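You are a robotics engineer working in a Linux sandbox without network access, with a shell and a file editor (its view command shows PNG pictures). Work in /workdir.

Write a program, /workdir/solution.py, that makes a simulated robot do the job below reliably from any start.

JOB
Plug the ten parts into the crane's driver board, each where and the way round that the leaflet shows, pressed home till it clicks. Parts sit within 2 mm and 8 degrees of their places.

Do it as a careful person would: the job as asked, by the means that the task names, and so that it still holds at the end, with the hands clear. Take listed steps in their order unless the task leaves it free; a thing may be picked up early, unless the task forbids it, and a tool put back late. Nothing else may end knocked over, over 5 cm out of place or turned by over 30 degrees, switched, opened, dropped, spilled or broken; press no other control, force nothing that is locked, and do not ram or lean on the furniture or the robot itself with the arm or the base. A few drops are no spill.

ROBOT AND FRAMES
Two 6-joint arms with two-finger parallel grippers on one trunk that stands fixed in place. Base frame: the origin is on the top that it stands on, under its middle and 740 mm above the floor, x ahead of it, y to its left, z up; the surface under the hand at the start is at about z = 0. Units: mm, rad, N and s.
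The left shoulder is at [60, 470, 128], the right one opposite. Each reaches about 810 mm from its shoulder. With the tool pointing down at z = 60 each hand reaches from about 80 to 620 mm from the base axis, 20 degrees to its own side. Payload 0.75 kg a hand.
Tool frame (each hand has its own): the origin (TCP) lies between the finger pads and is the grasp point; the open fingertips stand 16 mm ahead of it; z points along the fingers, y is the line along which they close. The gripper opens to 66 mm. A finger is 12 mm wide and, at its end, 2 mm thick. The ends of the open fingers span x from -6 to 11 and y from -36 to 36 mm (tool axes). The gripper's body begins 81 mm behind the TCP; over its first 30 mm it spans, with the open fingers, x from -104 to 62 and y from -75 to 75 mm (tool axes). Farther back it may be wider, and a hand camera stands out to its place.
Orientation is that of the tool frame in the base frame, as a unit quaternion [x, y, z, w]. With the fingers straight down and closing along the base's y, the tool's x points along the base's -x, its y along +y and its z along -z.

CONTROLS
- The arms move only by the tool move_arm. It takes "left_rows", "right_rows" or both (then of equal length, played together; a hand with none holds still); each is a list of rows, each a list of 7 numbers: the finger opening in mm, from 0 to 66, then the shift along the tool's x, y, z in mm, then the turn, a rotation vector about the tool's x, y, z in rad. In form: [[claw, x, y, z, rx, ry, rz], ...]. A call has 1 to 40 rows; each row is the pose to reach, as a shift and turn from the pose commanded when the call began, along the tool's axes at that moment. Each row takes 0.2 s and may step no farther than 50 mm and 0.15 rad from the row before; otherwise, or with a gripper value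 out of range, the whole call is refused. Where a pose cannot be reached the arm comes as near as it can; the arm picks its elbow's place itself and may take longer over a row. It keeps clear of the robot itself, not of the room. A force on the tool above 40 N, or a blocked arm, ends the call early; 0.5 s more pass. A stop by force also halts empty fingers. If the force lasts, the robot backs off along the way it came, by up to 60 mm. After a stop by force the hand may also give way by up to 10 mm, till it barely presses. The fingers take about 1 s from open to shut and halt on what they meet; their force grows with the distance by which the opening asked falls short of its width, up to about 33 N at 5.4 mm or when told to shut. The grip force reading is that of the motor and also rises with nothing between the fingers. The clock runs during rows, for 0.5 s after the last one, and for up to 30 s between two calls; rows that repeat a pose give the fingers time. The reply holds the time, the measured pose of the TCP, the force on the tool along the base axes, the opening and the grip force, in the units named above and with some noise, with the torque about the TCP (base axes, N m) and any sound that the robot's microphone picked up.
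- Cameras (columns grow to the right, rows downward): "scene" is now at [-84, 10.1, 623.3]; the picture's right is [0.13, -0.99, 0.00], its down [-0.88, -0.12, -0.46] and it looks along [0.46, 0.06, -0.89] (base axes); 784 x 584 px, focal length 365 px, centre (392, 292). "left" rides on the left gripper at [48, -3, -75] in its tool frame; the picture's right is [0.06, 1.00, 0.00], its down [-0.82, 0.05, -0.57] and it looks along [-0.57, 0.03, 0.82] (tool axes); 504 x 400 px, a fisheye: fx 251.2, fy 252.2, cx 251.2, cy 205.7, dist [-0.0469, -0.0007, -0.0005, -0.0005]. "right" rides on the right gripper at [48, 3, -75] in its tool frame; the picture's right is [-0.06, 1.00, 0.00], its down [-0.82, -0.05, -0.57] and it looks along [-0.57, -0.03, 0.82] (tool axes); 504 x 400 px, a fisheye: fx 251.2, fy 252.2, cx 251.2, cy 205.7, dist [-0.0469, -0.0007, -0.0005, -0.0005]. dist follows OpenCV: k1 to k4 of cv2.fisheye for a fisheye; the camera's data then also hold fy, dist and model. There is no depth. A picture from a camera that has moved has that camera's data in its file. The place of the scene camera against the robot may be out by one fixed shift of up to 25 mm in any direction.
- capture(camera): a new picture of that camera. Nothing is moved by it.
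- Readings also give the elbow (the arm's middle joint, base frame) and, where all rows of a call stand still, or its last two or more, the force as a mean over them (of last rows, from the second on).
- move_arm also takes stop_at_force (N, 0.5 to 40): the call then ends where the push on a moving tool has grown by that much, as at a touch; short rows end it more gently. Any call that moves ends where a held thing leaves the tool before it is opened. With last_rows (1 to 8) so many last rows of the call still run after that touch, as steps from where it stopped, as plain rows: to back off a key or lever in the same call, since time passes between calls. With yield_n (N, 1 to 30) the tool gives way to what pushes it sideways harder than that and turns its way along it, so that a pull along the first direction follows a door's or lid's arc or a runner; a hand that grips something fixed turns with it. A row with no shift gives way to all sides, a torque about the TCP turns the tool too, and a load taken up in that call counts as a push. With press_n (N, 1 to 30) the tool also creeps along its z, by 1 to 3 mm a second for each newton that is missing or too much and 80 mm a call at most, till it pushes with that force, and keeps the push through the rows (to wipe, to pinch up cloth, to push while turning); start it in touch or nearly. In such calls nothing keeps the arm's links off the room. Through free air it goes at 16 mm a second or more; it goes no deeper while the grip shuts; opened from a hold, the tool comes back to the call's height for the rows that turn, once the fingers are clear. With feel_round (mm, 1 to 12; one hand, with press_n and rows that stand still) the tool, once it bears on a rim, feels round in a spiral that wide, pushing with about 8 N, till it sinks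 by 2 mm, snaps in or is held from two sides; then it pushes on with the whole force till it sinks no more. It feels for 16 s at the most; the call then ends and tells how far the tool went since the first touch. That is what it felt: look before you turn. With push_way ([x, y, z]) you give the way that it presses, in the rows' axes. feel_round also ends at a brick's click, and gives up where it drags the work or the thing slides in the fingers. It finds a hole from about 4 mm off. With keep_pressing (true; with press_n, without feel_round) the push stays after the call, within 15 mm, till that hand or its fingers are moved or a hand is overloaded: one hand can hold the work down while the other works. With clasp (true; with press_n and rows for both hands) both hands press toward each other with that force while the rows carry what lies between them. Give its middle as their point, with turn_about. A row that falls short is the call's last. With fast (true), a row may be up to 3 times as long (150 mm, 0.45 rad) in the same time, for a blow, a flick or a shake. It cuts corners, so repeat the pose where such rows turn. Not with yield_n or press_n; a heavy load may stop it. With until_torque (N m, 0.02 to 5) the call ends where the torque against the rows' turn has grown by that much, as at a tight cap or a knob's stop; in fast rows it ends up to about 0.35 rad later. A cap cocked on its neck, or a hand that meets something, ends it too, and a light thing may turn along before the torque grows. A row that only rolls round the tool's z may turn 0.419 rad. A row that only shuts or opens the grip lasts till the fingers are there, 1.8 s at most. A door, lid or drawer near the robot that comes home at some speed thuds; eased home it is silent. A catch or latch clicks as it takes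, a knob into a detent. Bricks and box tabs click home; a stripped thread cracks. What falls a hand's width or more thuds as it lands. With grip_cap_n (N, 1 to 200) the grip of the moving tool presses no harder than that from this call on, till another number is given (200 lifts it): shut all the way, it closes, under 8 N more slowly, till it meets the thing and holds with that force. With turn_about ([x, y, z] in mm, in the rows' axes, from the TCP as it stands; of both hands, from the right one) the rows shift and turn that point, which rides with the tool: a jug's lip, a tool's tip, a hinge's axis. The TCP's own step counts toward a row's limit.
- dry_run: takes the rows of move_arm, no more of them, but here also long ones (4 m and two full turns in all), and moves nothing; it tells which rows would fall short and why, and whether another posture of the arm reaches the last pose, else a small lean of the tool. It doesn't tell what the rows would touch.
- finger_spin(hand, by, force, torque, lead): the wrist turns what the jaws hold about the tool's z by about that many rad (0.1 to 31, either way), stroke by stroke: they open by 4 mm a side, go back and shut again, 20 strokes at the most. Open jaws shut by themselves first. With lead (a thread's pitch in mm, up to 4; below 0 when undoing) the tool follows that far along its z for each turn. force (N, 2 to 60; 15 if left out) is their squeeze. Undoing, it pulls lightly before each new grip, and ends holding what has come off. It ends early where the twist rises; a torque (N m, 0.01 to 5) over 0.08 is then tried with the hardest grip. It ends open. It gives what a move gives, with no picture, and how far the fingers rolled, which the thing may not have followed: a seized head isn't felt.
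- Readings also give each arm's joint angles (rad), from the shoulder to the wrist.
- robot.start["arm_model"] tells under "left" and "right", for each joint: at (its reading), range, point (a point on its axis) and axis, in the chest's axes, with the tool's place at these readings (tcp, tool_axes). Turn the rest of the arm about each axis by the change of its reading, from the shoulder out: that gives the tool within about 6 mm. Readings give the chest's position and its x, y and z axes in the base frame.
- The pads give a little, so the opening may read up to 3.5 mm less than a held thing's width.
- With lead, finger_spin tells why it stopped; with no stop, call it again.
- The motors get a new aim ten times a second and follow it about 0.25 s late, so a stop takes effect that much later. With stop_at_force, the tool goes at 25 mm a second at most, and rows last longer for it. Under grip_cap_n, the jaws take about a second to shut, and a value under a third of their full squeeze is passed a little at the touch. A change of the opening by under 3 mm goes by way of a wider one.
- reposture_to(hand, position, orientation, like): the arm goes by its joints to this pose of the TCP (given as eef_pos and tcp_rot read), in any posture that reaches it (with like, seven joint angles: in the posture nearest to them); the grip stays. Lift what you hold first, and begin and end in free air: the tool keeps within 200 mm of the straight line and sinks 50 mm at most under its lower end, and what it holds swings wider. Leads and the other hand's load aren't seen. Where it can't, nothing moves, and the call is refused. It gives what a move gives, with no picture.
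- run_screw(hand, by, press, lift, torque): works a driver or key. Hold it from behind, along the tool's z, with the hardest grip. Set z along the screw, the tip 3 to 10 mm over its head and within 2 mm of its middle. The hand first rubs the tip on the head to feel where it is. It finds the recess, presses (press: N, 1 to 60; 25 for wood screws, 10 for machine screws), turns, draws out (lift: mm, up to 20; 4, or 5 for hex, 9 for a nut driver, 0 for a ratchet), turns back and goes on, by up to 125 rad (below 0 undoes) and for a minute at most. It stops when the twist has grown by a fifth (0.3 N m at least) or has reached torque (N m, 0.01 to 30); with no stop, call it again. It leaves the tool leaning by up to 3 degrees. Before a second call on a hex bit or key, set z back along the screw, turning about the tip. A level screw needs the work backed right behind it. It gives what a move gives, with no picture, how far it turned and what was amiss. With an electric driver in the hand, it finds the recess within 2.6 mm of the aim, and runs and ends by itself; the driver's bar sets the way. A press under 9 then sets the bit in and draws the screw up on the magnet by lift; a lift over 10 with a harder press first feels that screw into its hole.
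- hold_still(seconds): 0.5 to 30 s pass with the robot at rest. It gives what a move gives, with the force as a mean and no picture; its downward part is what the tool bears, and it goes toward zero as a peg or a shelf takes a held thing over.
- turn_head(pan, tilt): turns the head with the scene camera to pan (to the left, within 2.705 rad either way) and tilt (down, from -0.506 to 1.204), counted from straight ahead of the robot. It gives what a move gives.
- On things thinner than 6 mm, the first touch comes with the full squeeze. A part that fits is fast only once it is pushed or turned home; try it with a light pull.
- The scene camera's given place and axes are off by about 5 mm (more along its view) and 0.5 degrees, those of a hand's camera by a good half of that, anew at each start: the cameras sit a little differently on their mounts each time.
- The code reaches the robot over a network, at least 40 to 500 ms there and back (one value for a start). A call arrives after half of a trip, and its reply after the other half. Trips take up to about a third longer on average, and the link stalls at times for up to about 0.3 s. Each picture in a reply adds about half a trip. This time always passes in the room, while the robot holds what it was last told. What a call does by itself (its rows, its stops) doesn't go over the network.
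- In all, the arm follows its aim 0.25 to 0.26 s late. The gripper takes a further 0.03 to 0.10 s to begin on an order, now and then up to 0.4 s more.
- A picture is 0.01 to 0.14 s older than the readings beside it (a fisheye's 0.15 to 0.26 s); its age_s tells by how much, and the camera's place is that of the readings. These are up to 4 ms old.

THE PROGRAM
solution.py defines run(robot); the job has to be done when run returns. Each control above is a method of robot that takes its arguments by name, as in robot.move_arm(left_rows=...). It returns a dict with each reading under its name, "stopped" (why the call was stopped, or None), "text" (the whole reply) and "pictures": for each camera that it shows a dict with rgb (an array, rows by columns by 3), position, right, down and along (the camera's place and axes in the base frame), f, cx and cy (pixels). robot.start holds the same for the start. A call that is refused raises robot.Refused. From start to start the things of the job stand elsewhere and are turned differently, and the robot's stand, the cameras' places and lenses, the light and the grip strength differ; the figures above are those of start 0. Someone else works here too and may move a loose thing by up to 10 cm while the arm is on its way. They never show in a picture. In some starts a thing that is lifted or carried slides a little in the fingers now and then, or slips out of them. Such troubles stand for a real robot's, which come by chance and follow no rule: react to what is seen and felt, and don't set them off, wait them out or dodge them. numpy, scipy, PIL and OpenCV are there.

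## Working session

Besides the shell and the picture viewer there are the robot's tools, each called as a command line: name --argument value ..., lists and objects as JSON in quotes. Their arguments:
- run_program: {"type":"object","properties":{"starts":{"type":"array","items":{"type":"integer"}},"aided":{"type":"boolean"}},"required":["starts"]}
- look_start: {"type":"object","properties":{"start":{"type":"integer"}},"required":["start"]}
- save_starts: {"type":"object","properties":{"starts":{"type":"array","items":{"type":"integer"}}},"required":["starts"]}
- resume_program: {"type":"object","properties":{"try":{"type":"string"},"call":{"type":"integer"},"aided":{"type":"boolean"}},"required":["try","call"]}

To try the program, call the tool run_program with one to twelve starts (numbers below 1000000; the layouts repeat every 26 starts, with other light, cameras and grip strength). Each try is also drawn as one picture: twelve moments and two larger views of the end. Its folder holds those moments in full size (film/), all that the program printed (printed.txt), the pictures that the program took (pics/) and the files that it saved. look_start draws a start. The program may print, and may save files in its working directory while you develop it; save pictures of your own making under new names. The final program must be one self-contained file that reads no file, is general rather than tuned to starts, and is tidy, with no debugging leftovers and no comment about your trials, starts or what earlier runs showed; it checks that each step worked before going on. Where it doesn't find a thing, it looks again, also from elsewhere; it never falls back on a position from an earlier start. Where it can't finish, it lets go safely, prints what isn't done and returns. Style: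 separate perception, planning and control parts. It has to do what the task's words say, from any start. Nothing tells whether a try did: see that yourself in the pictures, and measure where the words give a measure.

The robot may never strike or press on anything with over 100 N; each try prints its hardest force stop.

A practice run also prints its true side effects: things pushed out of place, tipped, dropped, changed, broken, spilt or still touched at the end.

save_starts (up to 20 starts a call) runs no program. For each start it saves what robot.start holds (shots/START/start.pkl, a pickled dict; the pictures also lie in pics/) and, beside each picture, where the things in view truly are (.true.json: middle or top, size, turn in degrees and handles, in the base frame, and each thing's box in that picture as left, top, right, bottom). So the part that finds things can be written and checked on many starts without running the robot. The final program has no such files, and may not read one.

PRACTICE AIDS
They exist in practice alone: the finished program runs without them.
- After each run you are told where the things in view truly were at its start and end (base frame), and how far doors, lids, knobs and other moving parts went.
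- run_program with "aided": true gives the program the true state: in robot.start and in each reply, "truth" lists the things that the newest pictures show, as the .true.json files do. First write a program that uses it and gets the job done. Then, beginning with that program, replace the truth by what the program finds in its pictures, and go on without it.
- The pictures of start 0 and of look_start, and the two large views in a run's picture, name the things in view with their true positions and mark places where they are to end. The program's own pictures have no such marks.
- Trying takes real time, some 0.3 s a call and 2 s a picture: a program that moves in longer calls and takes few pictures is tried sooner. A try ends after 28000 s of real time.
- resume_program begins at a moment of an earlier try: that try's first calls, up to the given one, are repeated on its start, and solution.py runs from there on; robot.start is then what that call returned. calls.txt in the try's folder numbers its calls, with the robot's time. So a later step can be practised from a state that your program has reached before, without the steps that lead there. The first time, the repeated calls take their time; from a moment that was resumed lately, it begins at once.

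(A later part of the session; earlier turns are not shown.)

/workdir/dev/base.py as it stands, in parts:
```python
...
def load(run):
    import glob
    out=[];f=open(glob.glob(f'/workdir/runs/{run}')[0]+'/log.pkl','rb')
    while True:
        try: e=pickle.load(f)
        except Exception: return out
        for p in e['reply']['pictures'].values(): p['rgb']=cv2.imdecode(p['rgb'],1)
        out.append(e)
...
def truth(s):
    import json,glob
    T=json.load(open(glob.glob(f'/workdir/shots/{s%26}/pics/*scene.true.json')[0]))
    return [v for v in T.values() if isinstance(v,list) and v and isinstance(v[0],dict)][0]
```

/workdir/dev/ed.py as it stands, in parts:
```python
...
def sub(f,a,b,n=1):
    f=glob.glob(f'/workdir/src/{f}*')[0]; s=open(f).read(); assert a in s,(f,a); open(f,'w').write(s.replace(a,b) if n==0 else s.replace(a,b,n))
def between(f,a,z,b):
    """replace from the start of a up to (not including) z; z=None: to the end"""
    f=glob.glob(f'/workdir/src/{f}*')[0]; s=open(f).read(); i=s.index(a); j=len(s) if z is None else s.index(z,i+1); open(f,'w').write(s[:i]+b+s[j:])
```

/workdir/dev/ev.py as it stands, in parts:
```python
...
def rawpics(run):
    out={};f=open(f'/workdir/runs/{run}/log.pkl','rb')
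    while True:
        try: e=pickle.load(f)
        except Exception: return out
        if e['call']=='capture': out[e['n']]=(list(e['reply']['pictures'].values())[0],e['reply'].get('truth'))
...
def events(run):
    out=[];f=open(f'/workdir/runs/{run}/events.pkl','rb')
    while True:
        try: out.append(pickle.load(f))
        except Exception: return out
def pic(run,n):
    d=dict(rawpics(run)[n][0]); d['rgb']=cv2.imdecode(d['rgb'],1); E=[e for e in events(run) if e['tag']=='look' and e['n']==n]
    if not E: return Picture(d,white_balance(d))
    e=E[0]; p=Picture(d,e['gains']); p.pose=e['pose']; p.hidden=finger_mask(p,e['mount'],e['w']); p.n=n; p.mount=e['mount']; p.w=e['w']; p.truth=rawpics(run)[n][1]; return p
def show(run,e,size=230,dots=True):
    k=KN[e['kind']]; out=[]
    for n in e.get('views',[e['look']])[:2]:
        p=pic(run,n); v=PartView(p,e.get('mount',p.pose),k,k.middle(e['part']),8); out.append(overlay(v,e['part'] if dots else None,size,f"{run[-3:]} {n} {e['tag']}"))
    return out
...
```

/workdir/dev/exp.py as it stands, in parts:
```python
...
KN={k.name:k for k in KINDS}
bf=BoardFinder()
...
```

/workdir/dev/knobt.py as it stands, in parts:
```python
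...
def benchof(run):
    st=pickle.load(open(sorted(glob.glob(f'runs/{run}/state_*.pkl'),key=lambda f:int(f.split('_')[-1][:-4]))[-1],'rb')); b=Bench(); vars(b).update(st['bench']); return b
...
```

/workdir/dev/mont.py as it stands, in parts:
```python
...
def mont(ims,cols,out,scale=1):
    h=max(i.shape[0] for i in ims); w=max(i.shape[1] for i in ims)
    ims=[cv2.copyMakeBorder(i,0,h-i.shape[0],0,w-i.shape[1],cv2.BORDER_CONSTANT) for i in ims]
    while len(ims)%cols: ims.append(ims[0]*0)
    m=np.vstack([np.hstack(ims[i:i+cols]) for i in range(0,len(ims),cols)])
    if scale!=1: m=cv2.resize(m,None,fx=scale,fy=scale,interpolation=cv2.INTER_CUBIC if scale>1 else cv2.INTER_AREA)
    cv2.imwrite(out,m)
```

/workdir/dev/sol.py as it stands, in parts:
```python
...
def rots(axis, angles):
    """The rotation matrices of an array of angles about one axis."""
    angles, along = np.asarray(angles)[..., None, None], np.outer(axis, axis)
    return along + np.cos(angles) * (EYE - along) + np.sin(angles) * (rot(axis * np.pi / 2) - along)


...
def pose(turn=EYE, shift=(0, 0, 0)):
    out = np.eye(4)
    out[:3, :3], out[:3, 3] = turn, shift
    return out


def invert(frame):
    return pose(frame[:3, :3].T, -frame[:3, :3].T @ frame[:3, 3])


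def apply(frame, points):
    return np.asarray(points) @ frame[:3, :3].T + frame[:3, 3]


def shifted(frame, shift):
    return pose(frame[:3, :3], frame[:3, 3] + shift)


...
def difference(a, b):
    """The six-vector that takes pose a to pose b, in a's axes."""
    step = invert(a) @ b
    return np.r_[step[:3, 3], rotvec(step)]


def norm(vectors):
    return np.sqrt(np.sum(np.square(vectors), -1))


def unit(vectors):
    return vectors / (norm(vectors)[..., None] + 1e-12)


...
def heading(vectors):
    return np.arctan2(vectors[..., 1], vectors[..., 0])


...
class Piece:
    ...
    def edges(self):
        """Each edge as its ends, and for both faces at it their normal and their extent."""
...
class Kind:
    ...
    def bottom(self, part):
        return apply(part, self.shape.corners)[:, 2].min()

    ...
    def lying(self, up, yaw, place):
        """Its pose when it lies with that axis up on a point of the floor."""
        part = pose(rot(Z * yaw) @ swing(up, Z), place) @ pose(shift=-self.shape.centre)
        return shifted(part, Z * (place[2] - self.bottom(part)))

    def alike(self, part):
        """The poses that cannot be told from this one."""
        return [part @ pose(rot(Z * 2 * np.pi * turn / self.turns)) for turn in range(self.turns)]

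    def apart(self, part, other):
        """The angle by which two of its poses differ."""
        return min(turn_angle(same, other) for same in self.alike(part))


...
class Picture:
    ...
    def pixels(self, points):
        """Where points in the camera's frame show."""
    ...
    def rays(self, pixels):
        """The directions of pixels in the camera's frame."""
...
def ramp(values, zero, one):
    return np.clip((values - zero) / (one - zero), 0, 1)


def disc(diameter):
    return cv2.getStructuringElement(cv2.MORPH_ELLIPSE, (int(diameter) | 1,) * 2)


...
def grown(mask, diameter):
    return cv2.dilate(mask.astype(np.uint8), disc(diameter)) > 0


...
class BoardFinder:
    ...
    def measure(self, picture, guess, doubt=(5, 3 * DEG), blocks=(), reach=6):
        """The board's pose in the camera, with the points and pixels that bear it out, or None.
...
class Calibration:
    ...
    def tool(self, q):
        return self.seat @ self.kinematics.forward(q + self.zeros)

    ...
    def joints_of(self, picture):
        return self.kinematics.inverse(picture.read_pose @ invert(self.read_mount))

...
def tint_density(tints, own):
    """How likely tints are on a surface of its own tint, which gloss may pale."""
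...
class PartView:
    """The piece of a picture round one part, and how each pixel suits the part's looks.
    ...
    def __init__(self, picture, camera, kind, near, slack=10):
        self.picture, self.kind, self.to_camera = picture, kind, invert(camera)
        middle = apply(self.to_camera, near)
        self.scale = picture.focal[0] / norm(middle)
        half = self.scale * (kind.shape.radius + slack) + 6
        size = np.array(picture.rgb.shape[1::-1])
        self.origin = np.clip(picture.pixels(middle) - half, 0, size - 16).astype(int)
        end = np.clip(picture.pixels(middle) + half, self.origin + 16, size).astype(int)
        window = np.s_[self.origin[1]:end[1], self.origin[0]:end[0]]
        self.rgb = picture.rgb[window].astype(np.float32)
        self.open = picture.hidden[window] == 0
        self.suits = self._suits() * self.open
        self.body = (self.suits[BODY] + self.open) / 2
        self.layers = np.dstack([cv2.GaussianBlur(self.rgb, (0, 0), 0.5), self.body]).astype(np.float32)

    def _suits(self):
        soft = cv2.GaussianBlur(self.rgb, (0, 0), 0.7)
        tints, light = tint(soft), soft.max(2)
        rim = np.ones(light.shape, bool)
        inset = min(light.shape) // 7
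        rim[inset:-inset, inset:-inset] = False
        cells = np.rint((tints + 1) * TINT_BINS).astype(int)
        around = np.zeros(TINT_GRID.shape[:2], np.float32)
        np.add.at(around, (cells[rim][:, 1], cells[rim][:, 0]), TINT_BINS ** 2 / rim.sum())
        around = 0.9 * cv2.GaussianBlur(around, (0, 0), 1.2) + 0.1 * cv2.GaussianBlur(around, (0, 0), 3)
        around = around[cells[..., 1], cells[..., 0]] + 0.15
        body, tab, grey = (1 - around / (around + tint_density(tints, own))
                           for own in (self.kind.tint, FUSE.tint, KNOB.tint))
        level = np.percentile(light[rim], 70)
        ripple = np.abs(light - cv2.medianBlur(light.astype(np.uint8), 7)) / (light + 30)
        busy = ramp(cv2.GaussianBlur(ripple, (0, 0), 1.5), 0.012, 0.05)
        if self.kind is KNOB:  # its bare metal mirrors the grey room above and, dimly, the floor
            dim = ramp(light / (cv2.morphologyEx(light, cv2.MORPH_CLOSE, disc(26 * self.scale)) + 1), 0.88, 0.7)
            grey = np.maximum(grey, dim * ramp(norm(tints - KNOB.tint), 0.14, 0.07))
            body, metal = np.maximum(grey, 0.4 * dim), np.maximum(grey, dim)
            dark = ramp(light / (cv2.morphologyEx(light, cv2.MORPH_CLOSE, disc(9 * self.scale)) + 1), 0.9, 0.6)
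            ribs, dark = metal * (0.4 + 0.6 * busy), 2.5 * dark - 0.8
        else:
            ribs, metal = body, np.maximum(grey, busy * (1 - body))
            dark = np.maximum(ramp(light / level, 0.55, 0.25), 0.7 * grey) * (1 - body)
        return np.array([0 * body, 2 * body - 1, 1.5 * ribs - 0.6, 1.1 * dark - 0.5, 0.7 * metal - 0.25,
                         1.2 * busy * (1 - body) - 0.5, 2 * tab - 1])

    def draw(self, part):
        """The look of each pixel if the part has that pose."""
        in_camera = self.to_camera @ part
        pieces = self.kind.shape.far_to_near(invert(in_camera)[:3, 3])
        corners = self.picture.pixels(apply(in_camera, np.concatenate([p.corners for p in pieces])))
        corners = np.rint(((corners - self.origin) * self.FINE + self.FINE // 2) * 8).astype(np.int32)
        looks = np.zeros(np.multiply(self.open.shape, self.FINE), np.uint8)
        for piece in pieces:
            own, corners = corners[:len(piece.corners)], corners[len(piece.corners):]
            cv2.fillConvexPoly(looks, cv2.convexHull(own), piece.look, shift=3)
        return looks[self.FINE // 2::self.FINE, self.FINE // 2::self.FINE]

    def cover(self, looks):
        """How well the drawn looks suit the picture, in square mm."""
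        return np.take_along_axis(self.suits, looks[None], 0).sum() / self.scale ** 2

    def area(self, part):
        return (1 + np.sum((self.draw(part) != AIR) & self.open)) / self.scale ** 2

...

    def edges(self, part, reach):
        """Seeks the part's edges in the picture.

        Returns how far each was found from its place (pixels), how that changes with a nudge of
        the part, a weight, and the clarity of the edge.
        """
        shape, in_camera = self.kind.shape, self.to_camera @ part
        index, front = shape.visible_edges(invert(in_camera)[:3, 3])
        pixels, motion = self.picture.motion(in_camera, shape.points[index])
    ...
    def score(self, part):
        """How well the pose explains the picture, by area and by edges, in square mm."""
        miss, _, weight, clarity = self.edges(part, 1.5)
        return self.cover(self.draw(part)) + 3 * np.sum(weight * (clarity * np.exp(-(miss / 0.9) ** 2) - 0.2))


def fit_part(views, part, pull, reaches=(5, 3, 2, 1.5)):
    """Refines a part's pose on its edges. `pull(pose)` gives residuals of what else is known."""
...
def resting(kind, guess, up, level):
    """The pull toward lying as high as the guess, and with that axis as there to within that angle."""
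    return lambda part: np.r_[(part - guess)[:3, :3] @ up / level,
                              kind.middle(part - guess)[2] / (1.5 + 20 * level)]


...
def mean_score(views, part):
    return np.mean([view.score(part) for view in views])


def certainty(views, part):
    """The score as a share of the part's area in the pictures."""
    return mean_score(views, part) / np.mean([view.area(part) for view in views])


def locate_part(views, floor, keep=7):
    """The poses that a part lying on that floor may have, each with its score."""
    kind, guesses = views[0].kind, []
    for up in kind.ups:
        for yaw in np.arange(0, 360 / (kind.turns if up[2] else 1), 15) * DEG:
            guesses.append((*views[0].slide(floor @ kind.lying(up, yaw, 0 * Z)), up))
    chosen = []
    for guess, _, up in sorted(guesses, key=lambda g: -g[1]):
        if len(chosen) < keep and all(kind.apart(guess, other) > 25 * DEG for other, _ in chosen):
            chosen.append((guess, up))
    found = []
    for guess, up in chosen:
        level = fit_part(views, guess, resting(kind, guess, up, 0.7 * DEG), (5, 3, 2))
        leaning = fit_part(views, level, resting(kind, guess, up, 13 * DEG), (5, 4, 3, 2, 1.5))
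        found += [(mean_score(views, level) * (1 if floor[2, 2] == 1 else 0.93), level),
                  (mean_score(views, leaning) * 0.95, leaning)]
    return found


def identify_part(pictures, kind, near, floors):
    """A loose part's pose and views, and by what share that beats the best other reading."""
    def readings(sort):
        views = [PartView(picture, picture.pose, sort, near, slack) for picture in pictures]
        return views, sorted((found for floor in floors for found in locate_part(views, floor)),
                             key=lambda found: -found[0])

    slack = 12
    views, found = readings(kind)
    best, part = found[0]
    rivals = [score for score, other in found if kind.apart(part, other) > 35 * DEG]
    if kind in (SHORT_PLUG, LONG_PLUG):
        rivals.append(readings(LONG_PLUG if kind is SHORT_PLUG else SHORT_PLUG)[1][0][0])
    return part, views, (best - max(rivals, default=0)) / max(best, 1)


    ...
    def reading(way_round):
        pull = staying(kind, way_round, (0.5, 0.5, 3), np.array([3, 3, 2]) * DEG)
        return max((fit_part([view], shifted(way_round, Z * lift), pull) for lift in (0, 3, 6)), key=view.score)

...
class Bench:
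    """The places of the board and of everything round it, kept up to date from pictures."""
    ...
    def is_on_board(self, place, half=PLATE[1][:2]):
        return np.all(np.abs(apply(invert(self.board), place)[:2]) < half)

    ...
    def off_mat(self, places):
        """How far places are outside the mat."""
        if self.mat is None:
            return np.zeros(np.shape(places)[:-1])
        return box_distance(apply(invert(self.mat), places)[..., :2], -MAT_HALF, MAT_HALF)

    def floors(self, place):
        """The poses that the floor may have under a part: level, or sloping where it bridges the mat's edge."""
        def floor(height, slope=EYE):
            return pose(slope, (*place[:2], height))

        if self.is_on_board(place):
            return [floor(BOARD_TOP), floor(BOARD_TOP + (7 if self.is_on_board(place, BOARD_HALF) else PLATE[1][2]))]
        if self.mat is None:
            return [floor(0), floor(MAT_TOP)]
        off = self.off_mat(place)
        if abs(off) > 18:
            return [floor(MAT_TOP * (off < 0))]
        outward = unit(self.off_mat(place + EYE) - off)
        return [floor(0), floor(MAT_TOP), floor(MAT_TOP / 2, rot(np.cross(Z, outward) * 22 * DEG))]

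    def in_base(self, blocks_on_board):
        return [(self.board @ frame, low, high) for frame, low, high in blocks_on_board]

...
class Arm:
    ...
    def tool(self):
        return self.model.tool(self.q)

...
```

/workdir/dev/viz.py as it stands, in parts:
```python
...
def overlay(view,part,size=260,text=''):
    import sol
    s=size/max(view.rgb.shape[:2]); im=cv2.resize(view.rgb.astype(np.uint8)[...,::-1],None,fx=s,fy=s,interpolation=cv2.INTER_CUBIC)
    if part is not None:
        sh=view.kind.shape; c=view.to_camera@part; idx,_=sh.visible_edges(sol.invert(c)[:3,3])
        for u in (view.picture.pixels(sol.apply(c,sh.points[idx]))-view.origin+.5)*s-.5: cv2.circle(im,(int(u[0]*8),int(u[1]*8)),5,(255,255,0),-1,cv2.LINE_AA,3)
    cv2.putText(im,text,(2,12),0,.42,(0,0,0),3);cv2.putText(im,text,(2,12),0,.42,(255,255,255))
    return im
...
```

View /tmp/a.png

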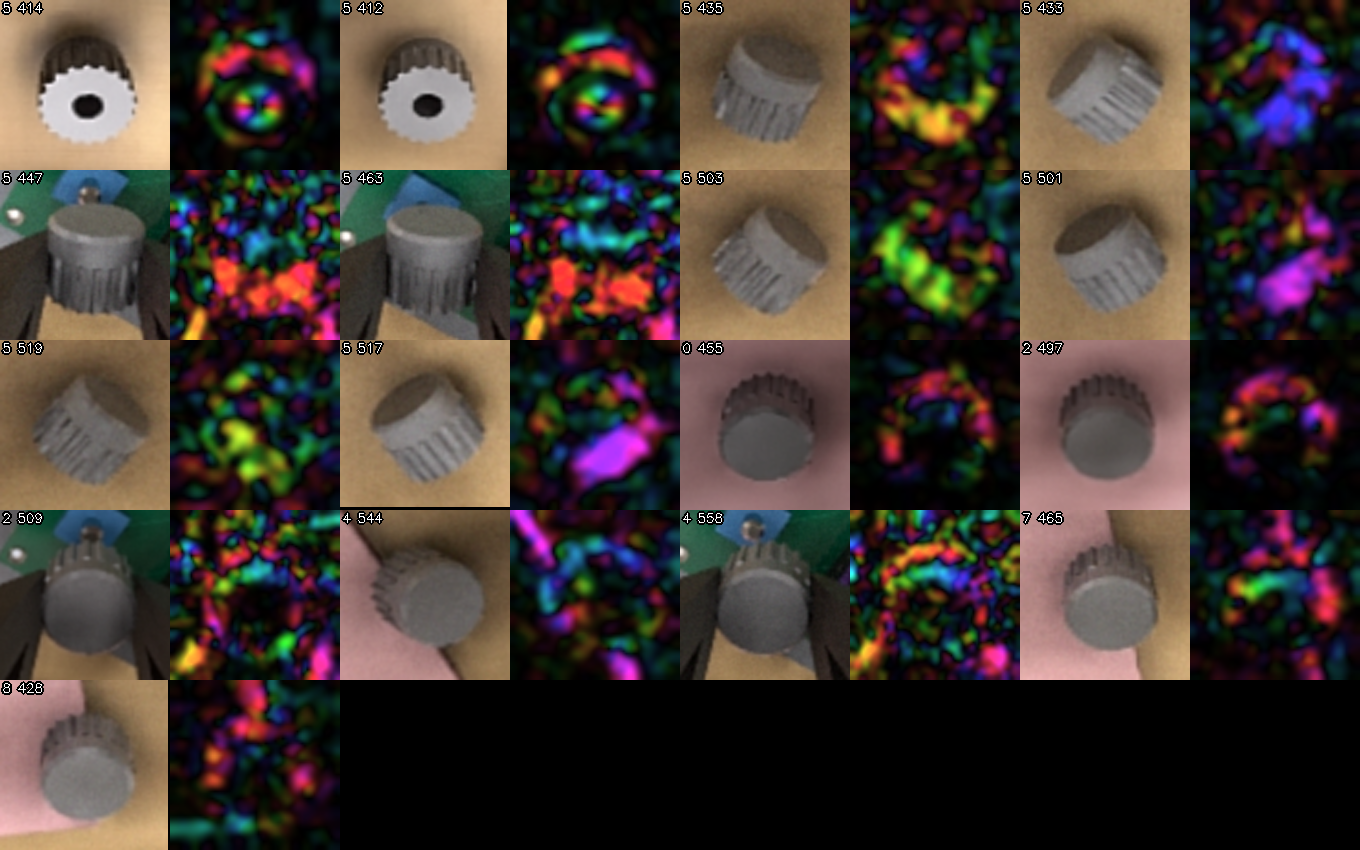

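```bash
cd /workdir && cat > /tmp/h.py <<'E'
from ev import *
for s in range(46):
    o=[(t['name'][:9],t['tilt'],t['centre']) for t in base.truth(s) if any(w in t['name'] for w in('module','fuse','plug','knob')) and 'tilt' in t and t['tilt']>3]
    if o: print(s,s%26,o)
E
./py /tmp/h.py | sed 's/\.0//g'; cat dev/ed.py; grep -n -i -A3 "dry" runs/005_start0/calls.txt | head -8 | cut -c1-300;  python3 - <<'E'
import sys; sys.path.insert(0,'/workdir/dev')
import base
L=base.load('005_start0')
for e in [e for e in L if e['call']=='dry_run'][:3]: print({k:(v if k!='pictures' else 0) for k,v in e['reply'].items()})
E
```

```text
0 0 [('amplifier', 103, [446, -176, 9]), ('flat fuse', 90, [552, -124, 3]), ('long term', 90, [285, -177, 7])]
1 1 [('flat fuse', 90, [390, 32, 9])]
2 2 [('flat fuse', 91, [242, -31, 6])]
3 3 [('amplifier', 90, [250, -281, 11]), ('plug-in r', 60, [396, -1, 16]), ('flat fuse', 118, [254, -14, 7]), ('short ter', 90, [452, -269, 7]), ('speed kno', 23, [479, -127, 11])]
4 4 [('amplifier', 90, [278, -170, 9]), ('flat fuse', 90, [438, -52, 3]), ('long term', 16, [416, -160, 14]), ('speed kno', 28, [239, 87, 12])]
5 5 [('plug-in r', 90, [463, 99, 7]), ('flat fuse', 90, [404, -25, 9])]
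6 6 [('flat fuse', 90, [488, 38, 3])]
7 7 [('amplifier', 180, [208, -125, 12]), ('display m', 17, [304, -156, 11]), ('flat fuse', 90, [326, 60, 9])]
8 8 [('flat fuse', 90, [359, -169, 3])]
9 9 [('flat fuse', 90, [433, -190, 9])]
10 10 [('display m', 17, [242, -100, 11]), ('flat fuse', 90, [224, 27, 3])]
11 11 [('flat fuse', 90, [228, -64, 3]), ('long term', 16, [480, 11, 14])]
12 12 [('flat fuse', 90, [484, 116, 3])]
13 13 [('flat fuse', 90, [226, -68, 3])]
14 14 [('flat fuse', 90, [375, -86, 9])]
15 15 [('amplifier', 23, [307, -158, 15]), ('flat fuse', 90, [89, -79, 3]), ('long term', 14, [434, -130, 13]), ('speed kno', 180, [225, -183, 8])]
16 16 [('processor', 16, [475, -111, 14]), ('display m', 17, [241, -111, 11]), ('flat fuse', 90, [313, -111, 9])]
17 17 [('processor', 11, [318, -164, 12]), ('flat fuse', 90, [463, 66, 9])]
18 18 [('amplifier', 180, [210, 84, 12]), ('plug-in r', 90, [214, -9, 14]), ('flat fuse', 90, [386, -29, 9]), ('long term', 15, [435, -163, 14])]
19 19 [('processor', 12, [238, -45, 13]), ('amplifier', 21, [480, -125, 14]), ('flat fuse', 90, [291, -110, 9]), ('long term', 27, [475, -182, 15])]
20 20 [('flat fuse', 126, [472, -77, 8]), ('long term', 90, [488, -168, 7])]
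21 21 [('flat fuse', 90, [483, -140, 3])]
22 22 [('plug-in r', 90, [264, -184, 14]), ('flat fuse', 90, [248, 96, 3])]
23 23 [('amplifier', 90, [268, 92, 9]), ('flat fuse', 90, [288, -142, 9])]
24 24 [('plug-in r', 90, [233, -179, 7]), ('flat fuse', 90, [178, -93, 3])]
25 25 [('flat fuse', 90, [184, 67, 3])]
26 0 [('amplifier', 103, [446, -176, 9]), ('flat fuse', 90, [552, -124, 3]), ('long term', 90, [285, -177, 7])]
27 1 [('flat fuse', 90, [390, 32, 9])]
28 2 [('flat fuse', 91, [242, -31, 6])]
29 3 [('amplifier', 90, [250, -281, 11]), ('plug-in r', 60, [396, -1, 16]), ('flat fuse', 118, [254, -14, 7]), ('short ter', 90, [452, -269, 7]), ('speed kno', 23, [479, -127, 11])]
30 4 [('amplifier', 90, [278, -170, 9]), ('flat fuse', 90, [438, -52, 3]), ('long term', 16, [416, -160, 14]), ('speed kno', 28, [239, 87, 12])]
31 5 [('plug-in r', 90, [463, 99, 7]), ('flat fuse', 90, [404, -25, 9])]
32 6 [('flat fuse', 90, [488, 38, 3])]
33 7 [('amplifier', 180, [208, -125, 12]), ('display m', 17, [304, -156, 11]), ('flat fuse', 90, [326, 60, 9])]
34 8 [('flat fuse', 90, [359, -169, 3])]
35 9 [('flat fuse', 90, [433, -190, 9])]
36 10 [('display m', 17, [242, -100, 11]), ('flat fuse', 90, [224, 27, 3])]
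37 11 [('flat fuse', 90, [228, -64, 3]), ('long term', 16, [480, 11, 14])]
38 12 [('flat fuse', 90, [484, 116, 3])]
39 13 [('flat fuse', 90, [226, -68, 3])]
40 14 [('flat fuse', 90, [375, -86, 9])]
41 15 [('amplifier', 23, [307, -158, 15]), ('flat fuse', 90, [89, -79, 3]), ('long term', 14, [434, -130, 13]), ('speed kno', 180, [225, -183, 8])]
42 16 [('processor', 16, [475, -111, 14]), ('display m', 17, [241, -111, 11]), ('flat fuse', 90, [313, -111, 9])]
43 17 [('processor', 11, [318, -164, 12]), ('flat fuse', 90, [463, 66, 9])]
44 18 [('amplifier', 180, [210, 84, 12]), ('plug-in r', 90, [214, -9, 14]), ('flat fuse', 90, [386, -29, 9]), ('long term', 15, [435, -163, 14])]
45 19 [('processor', 12, [238, -45, 13]), ('amplifier', 21, [480, -125, 14]), ('flat fuse', 90, [291, -110, 9]), ('long term', 27, [475, -182, 15])]
import glob
def sub(f,a,b,n=1):
    f=glob.glob(f'/workdir/src/{f}*')[0]; s=open(f).read(); assert a in s,(f,a); open(f,'w').write(s.replace(a,b) if n==0 else s.replace(a,b,n))
def between(f,a,z,b):
    """replace from the start of a up to (not including) z; z=None: to the end"""
    f=glob.glob(f'/workdir/src/{f}*')[0]; s=open(f).read(); i=s.index(a); j=len(s) if z is None else s.index(z,i+1); open(f,'w').write(s[:i]+b+s[j:])
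46:46 46.3 s dry_run
47:47 46.4 s dry_run
48-48 47.9 s move_arm
49-49 48.0 s capture
50-50 49.6 s move_arm
{'stopped': None, 'text': 'every row is in reach', 'every row is in reach': '', 'truth': [{'name': 'processor module', 'centre': [412.0, 52.0, 15.0], 'size': [45.0, 20.0, 18.0], 'yaw': 108.0, 'tilt': 0, 'foot_top_z': [6.0, 24.0]}, {'name': 'amplifier module', 'centre': [145.0, 26.0, 12.0], 'size': [22.0, 17.0, 24.0], 'yaw': 148.0, 'tilt': 0, 'foot_top_z': [0.0, 24.0]}, {'name': 'amplifier module', 'centre': [446.0, -176.0, 9.0], 'size': [22.0, 17.0, 24.0], 'yaw': 158.0, 'tilt': 103, 'foot_top_z': [-2.0, 20.0]}, {'name': 'display module', 'centre': [324.0, -89.0, 14.0], 'size': [38.0, 26.0, 16.0], 'yaw': 149.0, 'tilt': 0, 'foot_top_z': [6.0, 22.0]}, {'name': 'plug-in relay', 'centre': [109.0, -29.0, 14.0], 'size': [14.0, 28.0, 28.0], 'yaw': -169.0, 'tilt': 0, 'foot_top_z': [0.0, 28.0]}, {'name': 'plug-in relay', 'centre': [240.0, -12.0, 14.0], 'size': [14.0, 28.0, 28.0], 'yaw': -170.0, 'tilt': 2, 'foot_top_z': [0.0, 29.0]}, {'name': 'flat fuse', 'centre': [552.0, -124.0, 3.0], 'size': [19.0, 5.0, 19.0], 'yaw': 122.0, 'tilt': 90, 'foot_top_z': [0.0, 5.0]}, {'name': 'short terminal plug', 'centre': [352.0, 68.0, 17.0], 'size': [13.0, 14.0, 21.0], 'yaw': 143.0, 'tilt': 0, 'foot_top_z': [6.0, 27.0]}, {'name': 'long terminal plug', 'centre': [285.0, -177.0, 7.0], 'size': [28.0, 14.0, 21.0], 'yaw': 4.0, 'tilt': 90, 'foot_top_z': [0.0, 14.0]}, {'name': 'speed knob', 'centre': [327.0, -19.0, 14.0], 'size': [19.0, 19.0, 16.0], 'yaw': 12.0, 'tilt': 0, 'foot_top_z': [6.0, 22.0]}, {'name': 'socketed circuit board', 'centre': [360.0, 225.0, 17.0], 'size': [220.0, 150.0, 35.0], 'yaw': -90.0, 'tilt': 0, 'foot_top_z': [0.0, 35.0]}, {'name': 'blue club t-shirt', 'centre': [305.0, -315.0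, 31.0], 'corners': [[210.0, -339.0, 33.0], [388.0, -402.0, 20.0], [418.0, -259.0, 2.0], [219.0, -204.0, 1.0]], 'top_z': 104.0, 'own_corners': [[301.0, -311.0, 31.0], [307.0, -329.0, 1.0], [326.0, -258.0, 1.0], [361.0, -409.0, 1.0]], 'lies_open': 0.19, 'neck': [373.0, -320.0, 2.0]}, {'name': 'leaflet', 'centre': [601.0, 189.0, 133.0], 'size': [420.0, 193.0, 265.0], 'yaw': -89.0, 'tilt': 0, 'foot_top_z': [0.0, 265.0]}, {'name': 'antistatic parts board', 'centre': [360.0, -35.0, 6.0], 'size': [230.0, 220.0, 12.0], 'yaw': -90.0, 'tilt': 0, 'foot_top_z': [0.0, 12.0]}], 'pictures': 0}
{'stopped': None, 'text': 'left hand would fall short: row 1 (row 1: the arm is stretched; short by 269.0 mm and 0.0 rad; no clear posture reaches the last pose from here)', 'left hand would fall short': 'row 1 (row 1: the arm is stretched; short by 269.0 mm and 0.0 rad; no clear posture reaches the last pose from here)', 'truth': [{'name': 'processor module', 'centre': [412.0, 52.0, 15.0], 'size': [45.0, 20.0, 18.0], 'yaw': 108.0, 'tilt': 0, 'foot_top_z': [6.0, 24.0]}, {'name': 'amplifier module', 'centre': [145.0, 26.0, 12.0], 'size': [22.0, 17.0, 24.0], 'yaw': 148.0, 'tilt': 0, 'foot_top_z': [0.0, 24.0]}, {'name': 'amplifier module', 'centre': [446.0, -176.0, 9.0], 'size': [22.0, 17.0, 24.0], 'yaw': 158.0, 'tilt': 103, 'foot_top_z': [-2.0, 20.0]}, {'name': 'display module', 'centre': [324.0, -89.0, 14.0], 'size': [38.0, 26.0, 16.0], 'yaw': 149.0, 'tilt': 0, 'foot_top_z': [6.0, 22.0]}, {'name': 'plug-in relay', 'centre': [109.0, -29.0, 14.0], 'size': [14.0, 28.0, 28.0], 'yaw': -169.0, 'tilt': 0, 'foot_top_z': [0.0, 28.0]}, {'name': 'plug-in relay', 'centre': [240.0, -12.0, 14.0], 'size': [14.0, 28.0, 28.0], 'yaw': -170.0, 'tilt': 2, 'foot_top_z': [0.0, 29.0]}, {'name': 'flat fuse', 'centre': [552.0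, -124.0, 3.0], 'size': [19.0, 5.0, 19.0], 'yaw': 122.0, 'tilt': 90, 'foot_top_z': [0.0, 5.0]}, {'name': 'short terminal plug', 'centre': [352.0, 68.0, 17.0], 'size': [13.0, 14.0, 21.0], 'yaw': 143.0, 'tilt': 0, 'foot_top_z': [6.0, 27.0]}, {'name': 'long terminal plug', 'centre': [285.0, -177.0, 7.0], 'size': [28.0, 14.0, 21.0], 'yaw': 4.0, 'tilt': 90, 'foot_top_z': [0.0, 14.0]}, {'name': 'speed knob', 'centre': [327.0, -19.0, 14.0], 'size': [19.0, 19.0, 16.0], 'yaw': 12.0, 'tilt': 0, 'foot_top_z': [6.0, 22.0]}, {'name': 'socketed circuit board', 'centre': [360.0, 225.0, 17.0], 'size': [220.0, 150.0, 35.0], 'yaw': -90.0, 'tilt': 0, 'foot_top_z': [0.0, 35.0]}, {'name': 'blue club t-shirt', 'centre': [305.0, -315.0, 31.0], 'corners': [[210.0, -339.0, 33.0], [388.0, -402.0, 20.0], [418.0, -259.0, 2.0], [219.0, -204.0, 1.0]], 'top_z': 104.0, 'own_corners': [[301.0, -311.0, 31.0], [307.0, -329.0, 1.0], [326.0, -258.0, 1.0], [361.0, -409.0, 1.0]], 'lies_open': 0.19, 'neck': [373.0, -320.0, 2.0]}, {'name': 'leaflet', 'centre': [601.0, 189.0, 133.0], 'size': [420.0, 193.0, 265.0], 'yaw': -89.0, 'tilt': 0, 'foot_top_z': [0.0, 265.0]}, {'name': 'antistatic parts board', 'centre': [360.0, -35.0, 6.0], 'size': [230.0, 220.0, 12.0], 'yaw': -90.0, 'tilt': 0, 'foot_top_z': [0.0, 12.0]}], 'pictures': 0}
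```

```bash
cd /workdir && cp -r src bak/src014b && cat > /tmp/e.py <<'E'
from ed import *
# --- view: grain for the knob, same-coloured neighbours
sub('24','''        self.suits = self._suits() * self.open
''','''        self.suits = self._suits() * self.open
        self.grain = self._grain() * self.open if kind is KNOB else None
''')
sub('24','''        cells = np.rint((tints + 1)''','''        twin = rim & (tint_density(tints, self.kind.tint) > 3.5)
        if self.kind is not KNOB and twin.sum() < 0.2 * rim.sum():
            rim &= ~grown(twin, 3)
        cells = np.rint((tints + 1)''')
between('24','''        if self.kind is KNOB:  # its bare''','''    def draw(''','''        if self.kind is KNOB:  # its bare metal mirrors the grey room above and, dimly, the floor
            dim = ramp(light / (cv2.morphologyEx(light, cv2.MORPH_CLOSE, disc(26 * self.scale)) + 1), 0.88, 0.7)
            grey = np.maximum(grey, dim * ramp(norm(tints - KNOB.tint), 0.14, 0.07))
            body, metal = np.maximum(grey, 0.55 * dim), 1.1 * np.maximum(grey, dim) - 0.45
            dark = ramp(light / (cv2.morphologyEx(light, cv2.MORPH_CLOSE, disc(9 * self.scale)) + 1), 0.9, 0.6)
            dark = 2.5 * dark - 0.8
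        else:
            metal = 0.7 * np.maximum(grey, busy * (1 - body)) - 0.25
            dark = np.maximum(ramp(light / level, 0.55, 0.25), 0.7 * grey) * (1 - body)
        return np.array([0 * body, 2 * body - 1, metal, 1.1 * dark - 0.5, metal,
                         1.2 * busy * (1 - body) - 0.5, 2 * tab - 1], np.float32)

    def _grain(self):
        """How clearly fine stripes run at each pixel, as a complex number of twice their normal's angle."""
        light = cv2.GaussianBlur(self.rgb.mean(2), (0, 0), 0.6)
        down, right = np.gradient((light - cv2.medianBlur(np.rint(light).astype(np.uint8), 7)) / (light + 30))
        doubled = (right + 1j * down) ** 2
        doubled /= np.abs(doubled) + 0.013 ** 2
        return cv2.GaussianBlur(doubled.real, (0, 0), 1) + 1j * cv2.GaussianBlur(doubled.imag, (0, 0), 1)

    def _suits_at(self, part):
        """How each pixel suits each look, with any ribs running as they do in that pose."""
        if self.grain is None:
            return self.suits
        foot, head = self.picture.pixels(apply(self.to_camera @ part, [0 * Z, 10 * Z]))
        suits = self.suits.copy()
        suits[RIBS] -= 3 * np.real(self.grain * np.exp(-2j * heading(head - foot)))
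        return suits

''')
between('24','''    def cover(''','''    def edges(self, part, reach)''','''    def cover(self, part):
        """How well the looks of that pose suit the picture, in square mm."""
        return np.take_along_axis(self._suits_at(part), self.draw(part)[None], 0).sum() / self.scale ** 2

    def area(self, part):
        return (1 + np.sum((self.draw(part) != AIR) & self.open)) / self.scale ** 2

    def moved(self, part, pixels=(0, 0), rise=0.0):
        """The part so much higher, where it shows so many pixels aside."""
        camera, middle = invert(self.to_camera), self.kind.middle(part)
        ray = camera[:3, :3] @ self.picture.rays(self.picture.pixels(apply(self.to_camera, middle)) + pixels)
        return shifted(part, camera[:3, 3] + ray * (middle[2] + rise - camera[2, 3]) / ray[2] - middle)

    def slide(self, part):
        """The part moved sideways, at its height, to where it suits best; and its cover there."""
        looks, suits = self.draw(part), self._suits_at(part)
        x, y, width, height = cv2.boundingRect(np.ascontiguousarray(looks))
        if width == 0:
            return part, -np.inf
        looks = looks[y:y + height, x:x + width]
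        cover = sum(cv2.matchTemplate(suits[look], (looks == look).astype(np.float32), cv2.TM_CCORR)
                    for look in np.unique(looks) if look != AIR)
        _, best, _, at = cv2.minMaxLoc(cover)
        return self.moved(part, np.subtract(at, (x, y))), best / self.scale ** 2

''')
sub('24','self.cover(self.draw(part))','self.cover(part)')
between('24','def locate_part(','def identify_part','''def locate_part(views, near, floors):
    """The poses that a part resting or leaning on one of those floors may have, with their scores, best first."""
    def likeliest(ups, count):
        rough = [(*views[0].slide(kind.lying(up, yaw, np.r_[near[:2], floors[0]])), up) for up in ups
                 for yaw in np.arange(0, 360 / (kind.turns if abs(up[2]) == 1 else 1), 15) * DEG]
        rough = [(views[0].moved(part, rise=floor - floors[0]), up) for floor in floors
                 for part, _, up in sorted(rough, key=lambda guess: -guess[1])[:50]]
        chosen = []
        for part, up in sorted(rough, key=lambda guess: -sum(view.cover(guess[0]) for view in views)):
            if len(chosen) < count * len(floors) and all(
                    kind.apart(part, other) > 25 * DEG or abs(kind.bottom(part) - kind.bottom(other)) > 4
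                    for other, _ in chosen):
                chosen.append((part, up))
        return chosen

    def leaning(start, guess, up):
        part = fit_part(views, start, resting(kind, guess, up, 13 * DEG), (5, 4, 3, 2, 1.5))
        return 0.94 * mean_score(views, part), part

    kind, found = views[0].kind, []
    for guess, up in likeliest(kind.ups, 5):
        level = fit_part(views, guess, resting(kind, guess, up, 0.7 * DEG), (5, 3, 2))
        found += [(mean_score(views, level), level), leaning(level, guess, up)]
    found += [leaning(guess, guess, up) for guess, up in likeliest(kind.slants(), 3)]
    return sorted(found, key=lambda reading: -reading[0])


''')
between('24','''    def readings(sort):''','''    best, part = found[0]''','''    def readings(sort):
        views = [PartView(picture, picture.pose, sort, near, 12) for picture in pictures]
        return views, locate_part(views, near, floors)

    views, found = readings(kind)
''')
sub('10','''    def alike(self, part):''','''    def slants(self):
        """Its directions, some 25 degrees apart, that may point up when it leans on something."""
        ups = list(self.ups)
        for up in unit(np.array(list(itertools.product((0, 1, -1, 0.45, -0.45), repeat=3))[1:])):
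            if max(np.max(ups @ same[:3, :3] @ up) for same in self.alike(np.eye(4))) < np.cos(20 * DEG):
                ups.append(up)
        return ups[len(self.ups):]

    def alike(self, part):''')
between('25','    def floors(','    def in_base','''    def floors(self, place):
        """The heights that the floor has under and round a place, from the lowest."""
        heights = set()
        for point in place + rots(Z, np.arange(8) * 45 * DEG) @ (18 * X):
            if self.is_on_board(point, BOARD_HALF):
                heights |= {BOARD_TOP, BOARD_TOP + 7}
            elif self.is_on_board(point):
                heights |= {BOARD_TOP + PLATE[1][2]}
            else:
                heights |= {0, MAT_TOP} if self.mat is None else {MAT_TOP * (self.off_mat(point) < 0)}
        return sorted(heights)

''')
E
./py /tmp/e.py; cat >> dev/ev.py <<'E'
E
python3 - <<'E'
s=open('/workdir/dev/ev.py').read()
s=s.replace("def show(",'''def benchof(run,n=1e9):
    F=sorted(glob.glob(f'/workdir/runs/{run}/state_*.pkl'),key=lambda f:int(f.split('_')[-1][:-4])); F=[f for f in F if int(f.split('_')[-1][:-4])>n][:1] or F[-1:]
    st=pickle.load(open(F[0],'rb')); b=Bench(); vars(b).update(st['bench']); return b
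def show(''',1); open('/workdir/dev/ev.py','w').write(s)
E
cat > dev/refit.py <<'E'
"""refit the examine events: ./py dev/refit.py 'glob' [kind]; prints those that change"""
from ev import *
ims=[];T=[];low=0;N=0
for r in sorted(glob.glob('/workdir/runs/'+sys.argv[1])):
    run=r.split('/')[-1]
    for e in events(run):
        if e['tag']!='examine' or (len(sys.argv)>2 and sys.argv[2] not in e['kind']): continue
        k=KN[e['kind']]; P=[pic(run,n) for n in e['views']]; place=e['a'][2]; t0=time.time()
        part,V,lead=identify_part(P,k,place,benchof(run,e['n']).floors(place)); T.append(time.time()-t0); s=certainty(V,part); s0,l0=e['a'][-2:]
        d=norm(k.middle(part)-k.middle(e['part'])); a=k.apart(part,e['part'])/DEG if k is not KNOB else np.arccos(min(1,part[:3,2]@e['part'][:3,2]))/DEG; N+=1
        if max(s,s0)>.15 and (d>1.5 or a>5 or abs(s-s0)>.15 or (lead<.06)!=(l0<.06)):
            print(run,e['n'],k.name[:9],len(P),'d %.1f a %.0f sure %.2f>%.2f lead %.2f>%.2f'%(d,a,s0,s,l0,lead),'tilt %.0f>%.0f'%(np.arccos(e['part'][2,2])/DEG,np.arccos(part[2,2])/DEG))
            if d>1.5 or a>5: ims+=[overlay(PartView(p,p.pose,k,k.middle(part),5),part,170,f"{run[9:]} {e['n']}") for p in P[:2]]
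print(N,'time',np.mean(T),np.max(T))
if ims: mont(ims[:48],8,sys.argv[3] if len(sys.argv)>3 else '/tmp/a.png')
E
(./py dev/refit.py '014_start[34]' > /tmp/o1 2>&1 &  sleep 3; ./py dev/refit.py '014_start15' '' /tmp/b.png; wait; cat /tmp/o1)
```

```text
014_start15 273 long term 2 d 2.3 a 175 sure 0.72>0.97 lead 0.08>0.20 tilt 172>14
014_start15 414 speed kno 2 d 0.2 a 0 sure 0.67>0.83 lead 0.60>0.15 tilt 180>180
014_start15 435 speed kno 2 d 2.2 a 90 sure 0.70>1.13 lead 0.29>0.21 tilt 2>90
014_start15 503 speed kno 2 d 1.7 a 90 sure 0.69>1.08 lead 0.34>0.21 tilt 0>90
014_start15 519 speed kno 2 d 3.4 a 91 sure 0.73>1.11 lead 0.34>0.22 tilt 10>90
19 time 1.625021269446925 5.719583511352539
014_start3 494 plug-in r 2 d 4.1 a 30 sure 0.74>0.84 lead 0.01>0.10 tilt 0>30
014_start3 496 plug-in r 3 d 3.3 a 61 sure 0.71>0.96 lead 0.11>0.17 tilt 0>61
014_start3 501 plug-in r 2 d 4.5 a 61 sure 0.90>1.02 lead 0.22>0.12 tilt 0>61
014_start4 400 long term 2 d 1.3 a 171 sure 0.55>0.89 lead 0.03>0.28 tilt 173>17
014_start4 402 long term 3 d 7.1 a 178 sure 0.46>0.60 lead 0.14>0.24 tilt 17>164
014_start4 514 plug-in r 2 d 0.0 a 0 sure 0.80>0.99 lead 0.24>0.22 tilt 0>0
54 time 1.7547887652008622 5.395911455154419
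```

```bash
cd /workdir && python3 -c "
import cv2,numpy as np
a,b=cv2.imread('/tmp/a.png'),cv2.imread('/tmp/b.png'); cv2.imwrite('/tmp/a.png',np.vstack([a,b]))"; ./tr 014_start15 270 320 | grep -E "exam|plan|PRINT"; ./tr 014_start4 395 435 | grep -E "exam|plan|PRINT"; grep " cal " runs/014_start4/trace.txt | awk '{printf "%s %s %s | ", $4,$5,$6}'
```

```text
273 390s examine long terminal plug right [438 -122 8.0] [434 -123 14.9] [-0.12 0.07 -0.99] 0.72 0.08
273 390s plan right [280 22.0 20.1] [-1.00 0.00 0.00] w 14 along [0.71 0.00 0.71] [0.50 -0.36 -0.79]
294 424s examine long terminal plug left [284 18.0 20.1] [285 23.2 20.4] [1.00 -0.00 -0.00] 0.79 0.43
294 424s plan right [280 22.0 16.4] [-0.00 0.00 1.00] w 14 along [-0.71 0.00 -0.71] [0.62 0.35 -0.71]
299 435s examine long terminal plug right [287 25.2 20.4] [284 23.2 20.6] [1.00 0.00 0.00] 0.85 0.48
299 435s plan right [280 22.0 16.4] [-0.00 0.00 1.00] w 14 along [-0.71 0.00 -0.71] [0.61 0.35 -0.71]
400 629s examine long terminal plug right [404 -160 8.0] [402 -160 11.6] [-0.10 -0.08 -0.99] 0.55 0.03
402 633s examine long terminal plug right [402 -160 11.6] [399 -155 10.5] [0.27 -0.13 0.96] 0.46 0.14
402 633s plan right [300 44.0 16.4] [-0.00 0.00 1.00] w 14 along [-0.26 0.00 -0.97] [0.11 0.06 -0.99]
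423 671s examine long terminal plug left [306 44.0 16.4] [306 46.2 16.9] [0.00 -0.00 1.00] 1.01 0.25
423 671s plan left final [0.00 -0.00 1.00] w 14 along [0.00 0.00 -1.00] [0.00 0.00 -1.00]
left 38 0.11 | left 36 0.11 | left 36 0.12 | left 38 0.12 | left 38 0.20 | left 38 0.20 | left 37 0.23 | left 38 0.22 | right 33 0.14 | right 37 0.16 | right 29 0.16 | right 34 0.35 | right 28 0.41 | right 32 0.40 | right 37 0.41 | right 36 0.40 | 
```

View /tmp/a.png

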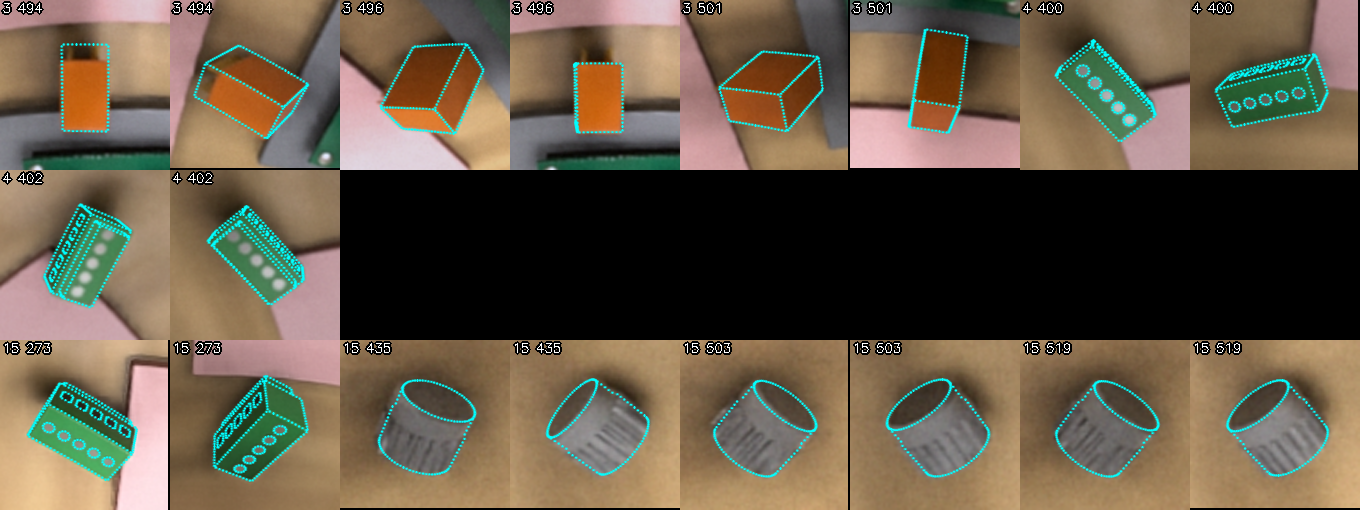

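```bash
cd /workdir && cat > /tmp/h.py <<'E'
from ev import *
for r in sorted(glob.glob('/workdir/runs/014_*')):
    run=r.split('/')[-1]; s=int(run.split('start')[1]); E=events(run)
    print(s,'cal',[round([e['a'][2] for e in E if e['tag']=='cal' and e['a'][0]==side][-1],2) for side in('left','right')],end=' ')
    for side in('left','right'):
        D=[];H=[];cur=None
        for e in E:
            if e['tag']=='examine': cur=e['a'][1]
            if e['tag']=='hover' and cur==side: H.append(norm(e['a'][0]))
            if e['tag']=='examine' and e['a'][1]==side and e['a'][-2]>.3:
                d=min((e['a'][3]-t['centre'] for t in base.truth(s) if t['name']==e['kind']),key=norm)
                if norm(d)<14: D.append(d)
        if D: print(side[0],len(D),np.mean(D,0).round(1),np.std(D,0).round(1),'hover',np.round(max(H,default=0),1),end=' ')
    print()
E
./py /tmp/h.py; cat > /tmp/c.py <<'E'
from ev import *
def calviews(run,side):
    st=pickle.load(open(sorted(glob.glob(f'/workdir/runs/{run}/state_*.pkl'),key=lambda f:int(f.split('_')[-1][:-4]))[0],'rb')); m=st['arms'][side]['model']; out=[]
    for e in events(run):
        if e['tag']=='cal' and e['a'][0]==side:
            p=pic(run,e['look']); f=bf.measure(p,invert(m.tool(m.joints_of(p))@m.mount)@m.board); p.age=rawpics(run)[p.n][0].get('age_s'); out.append((p,f))
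    return m,out
if __name__=='__main__':
  for run in ('014_start4','014_start3'):
    m,V=calviews(run,'right')
    for p,f in V:
        d=difference(m.tool(m.joints_of(p))@m.mount,m.board@invert(f[0])); print(p.n,p.age,m.joints_of(p).round(2),d[:3].round(1),(d[3:]*1e3).round(),((p.pose@f[0])[:3,3]*0+(m.tool(m.joints_of(p))@m.mount@f[0]-m.board)[:3,3]).round(1))
    print(m.errors.round(1))
E
./py /tmp/c.py
```

```text
0 cal [np.float64(0.14), np.float64(0.22)] l 6 [ 5.9 -0.7  0.4] [0.3 0.6 0.4] hover 0.7 r 3 [ 3.6  0.6 -0.4] [0.3 1.3 1.2] hover 0.5 
10 cal [np.float64(0.16), np.float64(0.24)] l 7 [ 9.   2.5 -0.4] [0.6 0.8 0.4] hover 0.6 r 3 [11.6  3.9  0.3] [0.9 1.4 0.5] hover 0.6 
15 cal [np.float64(0.21), np.float64(0.19)] l 7 [-0.5  4.2  0.4] [1.2 1.8 0.5] hover 2.5 r 4 [-0.1  4.7  0.5] [0.2 1.2 1. ] hover 1.0 
2 cal [np.float64(0.18), np.float64(0.22)] l 5 [-1.   1.1  0.5] [0.2 0.3 0.6] hover 0.8 r 5 [2.2 1.7 1. ] [0.9 1.1 0.6] hover 0.4 
3 cal [np.float64(0.19), np.float64(0.19)] l 4 [-1.1 -2.1 -1.7] [0.7 0.4 1.4] hover 1.9 r 11 [-3.6 -2.7 -0.1] [1.8 1.9 1.2] hover 0.8 
4 cal [np.float64(0.22), np.float64(0.4)] l 11 [-6.3  0.9  0.8] [0.8 1.1 0.6] hover 1.3 r 5 [-12.5  -1.4  -2.6] [0.8 1.6 0.3] hover 5.4 
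5 cal [np.float64(0.19), np.float64(0.45)] l 6 [-0.3 -5.5 -0.3] [1.2 1.6 0.8] hover 0.9 r 6 [-1.8 -4.2 -1.3] [1.2 1.3 1.1] hover 1.6 
7 cal [np.float64(0.24), np.float64(0.14)] l 6 [-0.5 -1.   0.6] [0.2 0.2 0.7] hover 0.6 r 7 [-0.5  0.   0.6] [0.3 0.3 0.9] hover 0.3 
8 cal [np.float64(0.15), np.float64(0.14)] l 6 [-0.8 -3.5 -0.1] [0.4 0.6 0.4] hover 0.9 r 6 [-0.7 -4.5 -0.3] [0.5 0.5 0.3] hover 0.4 
9 cal [np.float64(0.15), np.float64(0.16)] l 3 [6.9 6.7 0. ] [1.4 1.4 0.1] hover 0.6 r 8 [10.4  5.7  0.1] [1.4 1.6 0.3] hover 0.6 
23 0.227 [ 1.34  0.79  0.89 -0.36  0.86 -1.24] [ 1.5  0.3 -0.3] [ 3. -5. -0.] [-0.2  0.9  0.1]
25 0.23 [ 1.4   0.8   0.83 -0.41  0.97 -1.46] [0.5 1.4 0.8] [ 6. -1. -6.] [ 0.4 -0.3 -0. ]
27 0.249 [ 1.15  0.76  1.01  0.4   0.71 -1.43] [-1.5  0.4  0.2] [3. 5. 7.] [-0.3 -0.  -0. ]
29 0.243 [ 1.1   0.77  0.84  0.39  0.98 -2.81] [-2.5  0.1 -0.1] [-0.  7.  9.] [ 0.2  0.1 -0.3]
31 0.25 [ 1.33  0.9   0.66 -0.28  0.99  0.3 ] [-0.6 -0.6 -0.3] [-5.  4. -0.] [ 0.  -0.1 -0.2]
33 0.255 [ 1.27  0.88  0.69 -0.1   1.02  1.2 ] [-0.7 -0.4 -0.1] [-4.  3.  1.] [-0.3  0.2 -0.2]
35 0.252 [1.18 0.69 1.09 0.22 0.67 1.56] [ 0.2 -0.3 -0. ] [-0. -0. -1.] [ 0.1 -0.3 -0. ]
37 0.226 [1.23 0.66 1.19 0.15 0.49 2.23] [-0.1  0.2 -0.3] [ 1. -1.  0.] [ 0.4  0.1 -0.2]
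[-1.5 -1.4  0.   1.1 -0.  -1.6 -2.4  0.8 -2.3 -0.6  1.2 -1.9 -0.4  0.6  0.2 -0.2  0.3 -0.6  0.   0.   0. ]
22 0.24 [ 1.19  0.66  1.07 -0.32  0.93  0.95] [-0.1 -0.2 -0.1] [-1.  1.  1.] [ 0.1 -0.1 -0. ]
24 0.23 [ 1.27  0.79  0.86 -0.43  1.11  0.25] [-0.5 -0.1 -0.2] [-0.  1.  3.] [ 0.   0.2 -0. ]
26 0.232 [ 1.34  0.82  0.83 -0.6   1.27 -0.6 ] [ 0.1 -0.2  0.3] [-1. -1. -1.] [-0.3 -0.2  0.2]
28 0.236 [ 0.95  0.52  1.43  0.66  0.64 -1.84] [-0.1  0.4 -0.2] [1. 0. 0.] [-0.   0.2 -0.3]
30 0.249 [ 0.93  0.67  1.08  0.44  0.91 -2.81] [0.6 0.9 0.4] [ 4. -2. -1.] [0.1 0.2 0.2]
32 0.249 [ 0.77  0.8   0.85  0.7   1.36 -0.41] [0.1 0.1 0.3] [ 1.  0. -1.] [ 0.  -0.2  0.1]
34 0.22 [ 1.37  0.77  0.95 -0.62  1.17  1.66] [ 0.1 -0.   0.3] [ 1. -1.  1.] [-0.2 -0.1  0.3]
36 0.245 [1.03 0.43 1.59 0.57 0.4  1.69] [0.2 0.4 0.6] [ 2. -1.  0.] [-0.2 -0.2  0.4]
[-0.2  0.4 -0.4 -1.1 -0.3  0.1 -1.6  0.5  0.4 -0.   0.4 -0.2 -0.6  0.   0.5 -0.5  0.1  0.3  0.   0.   0. ]
```

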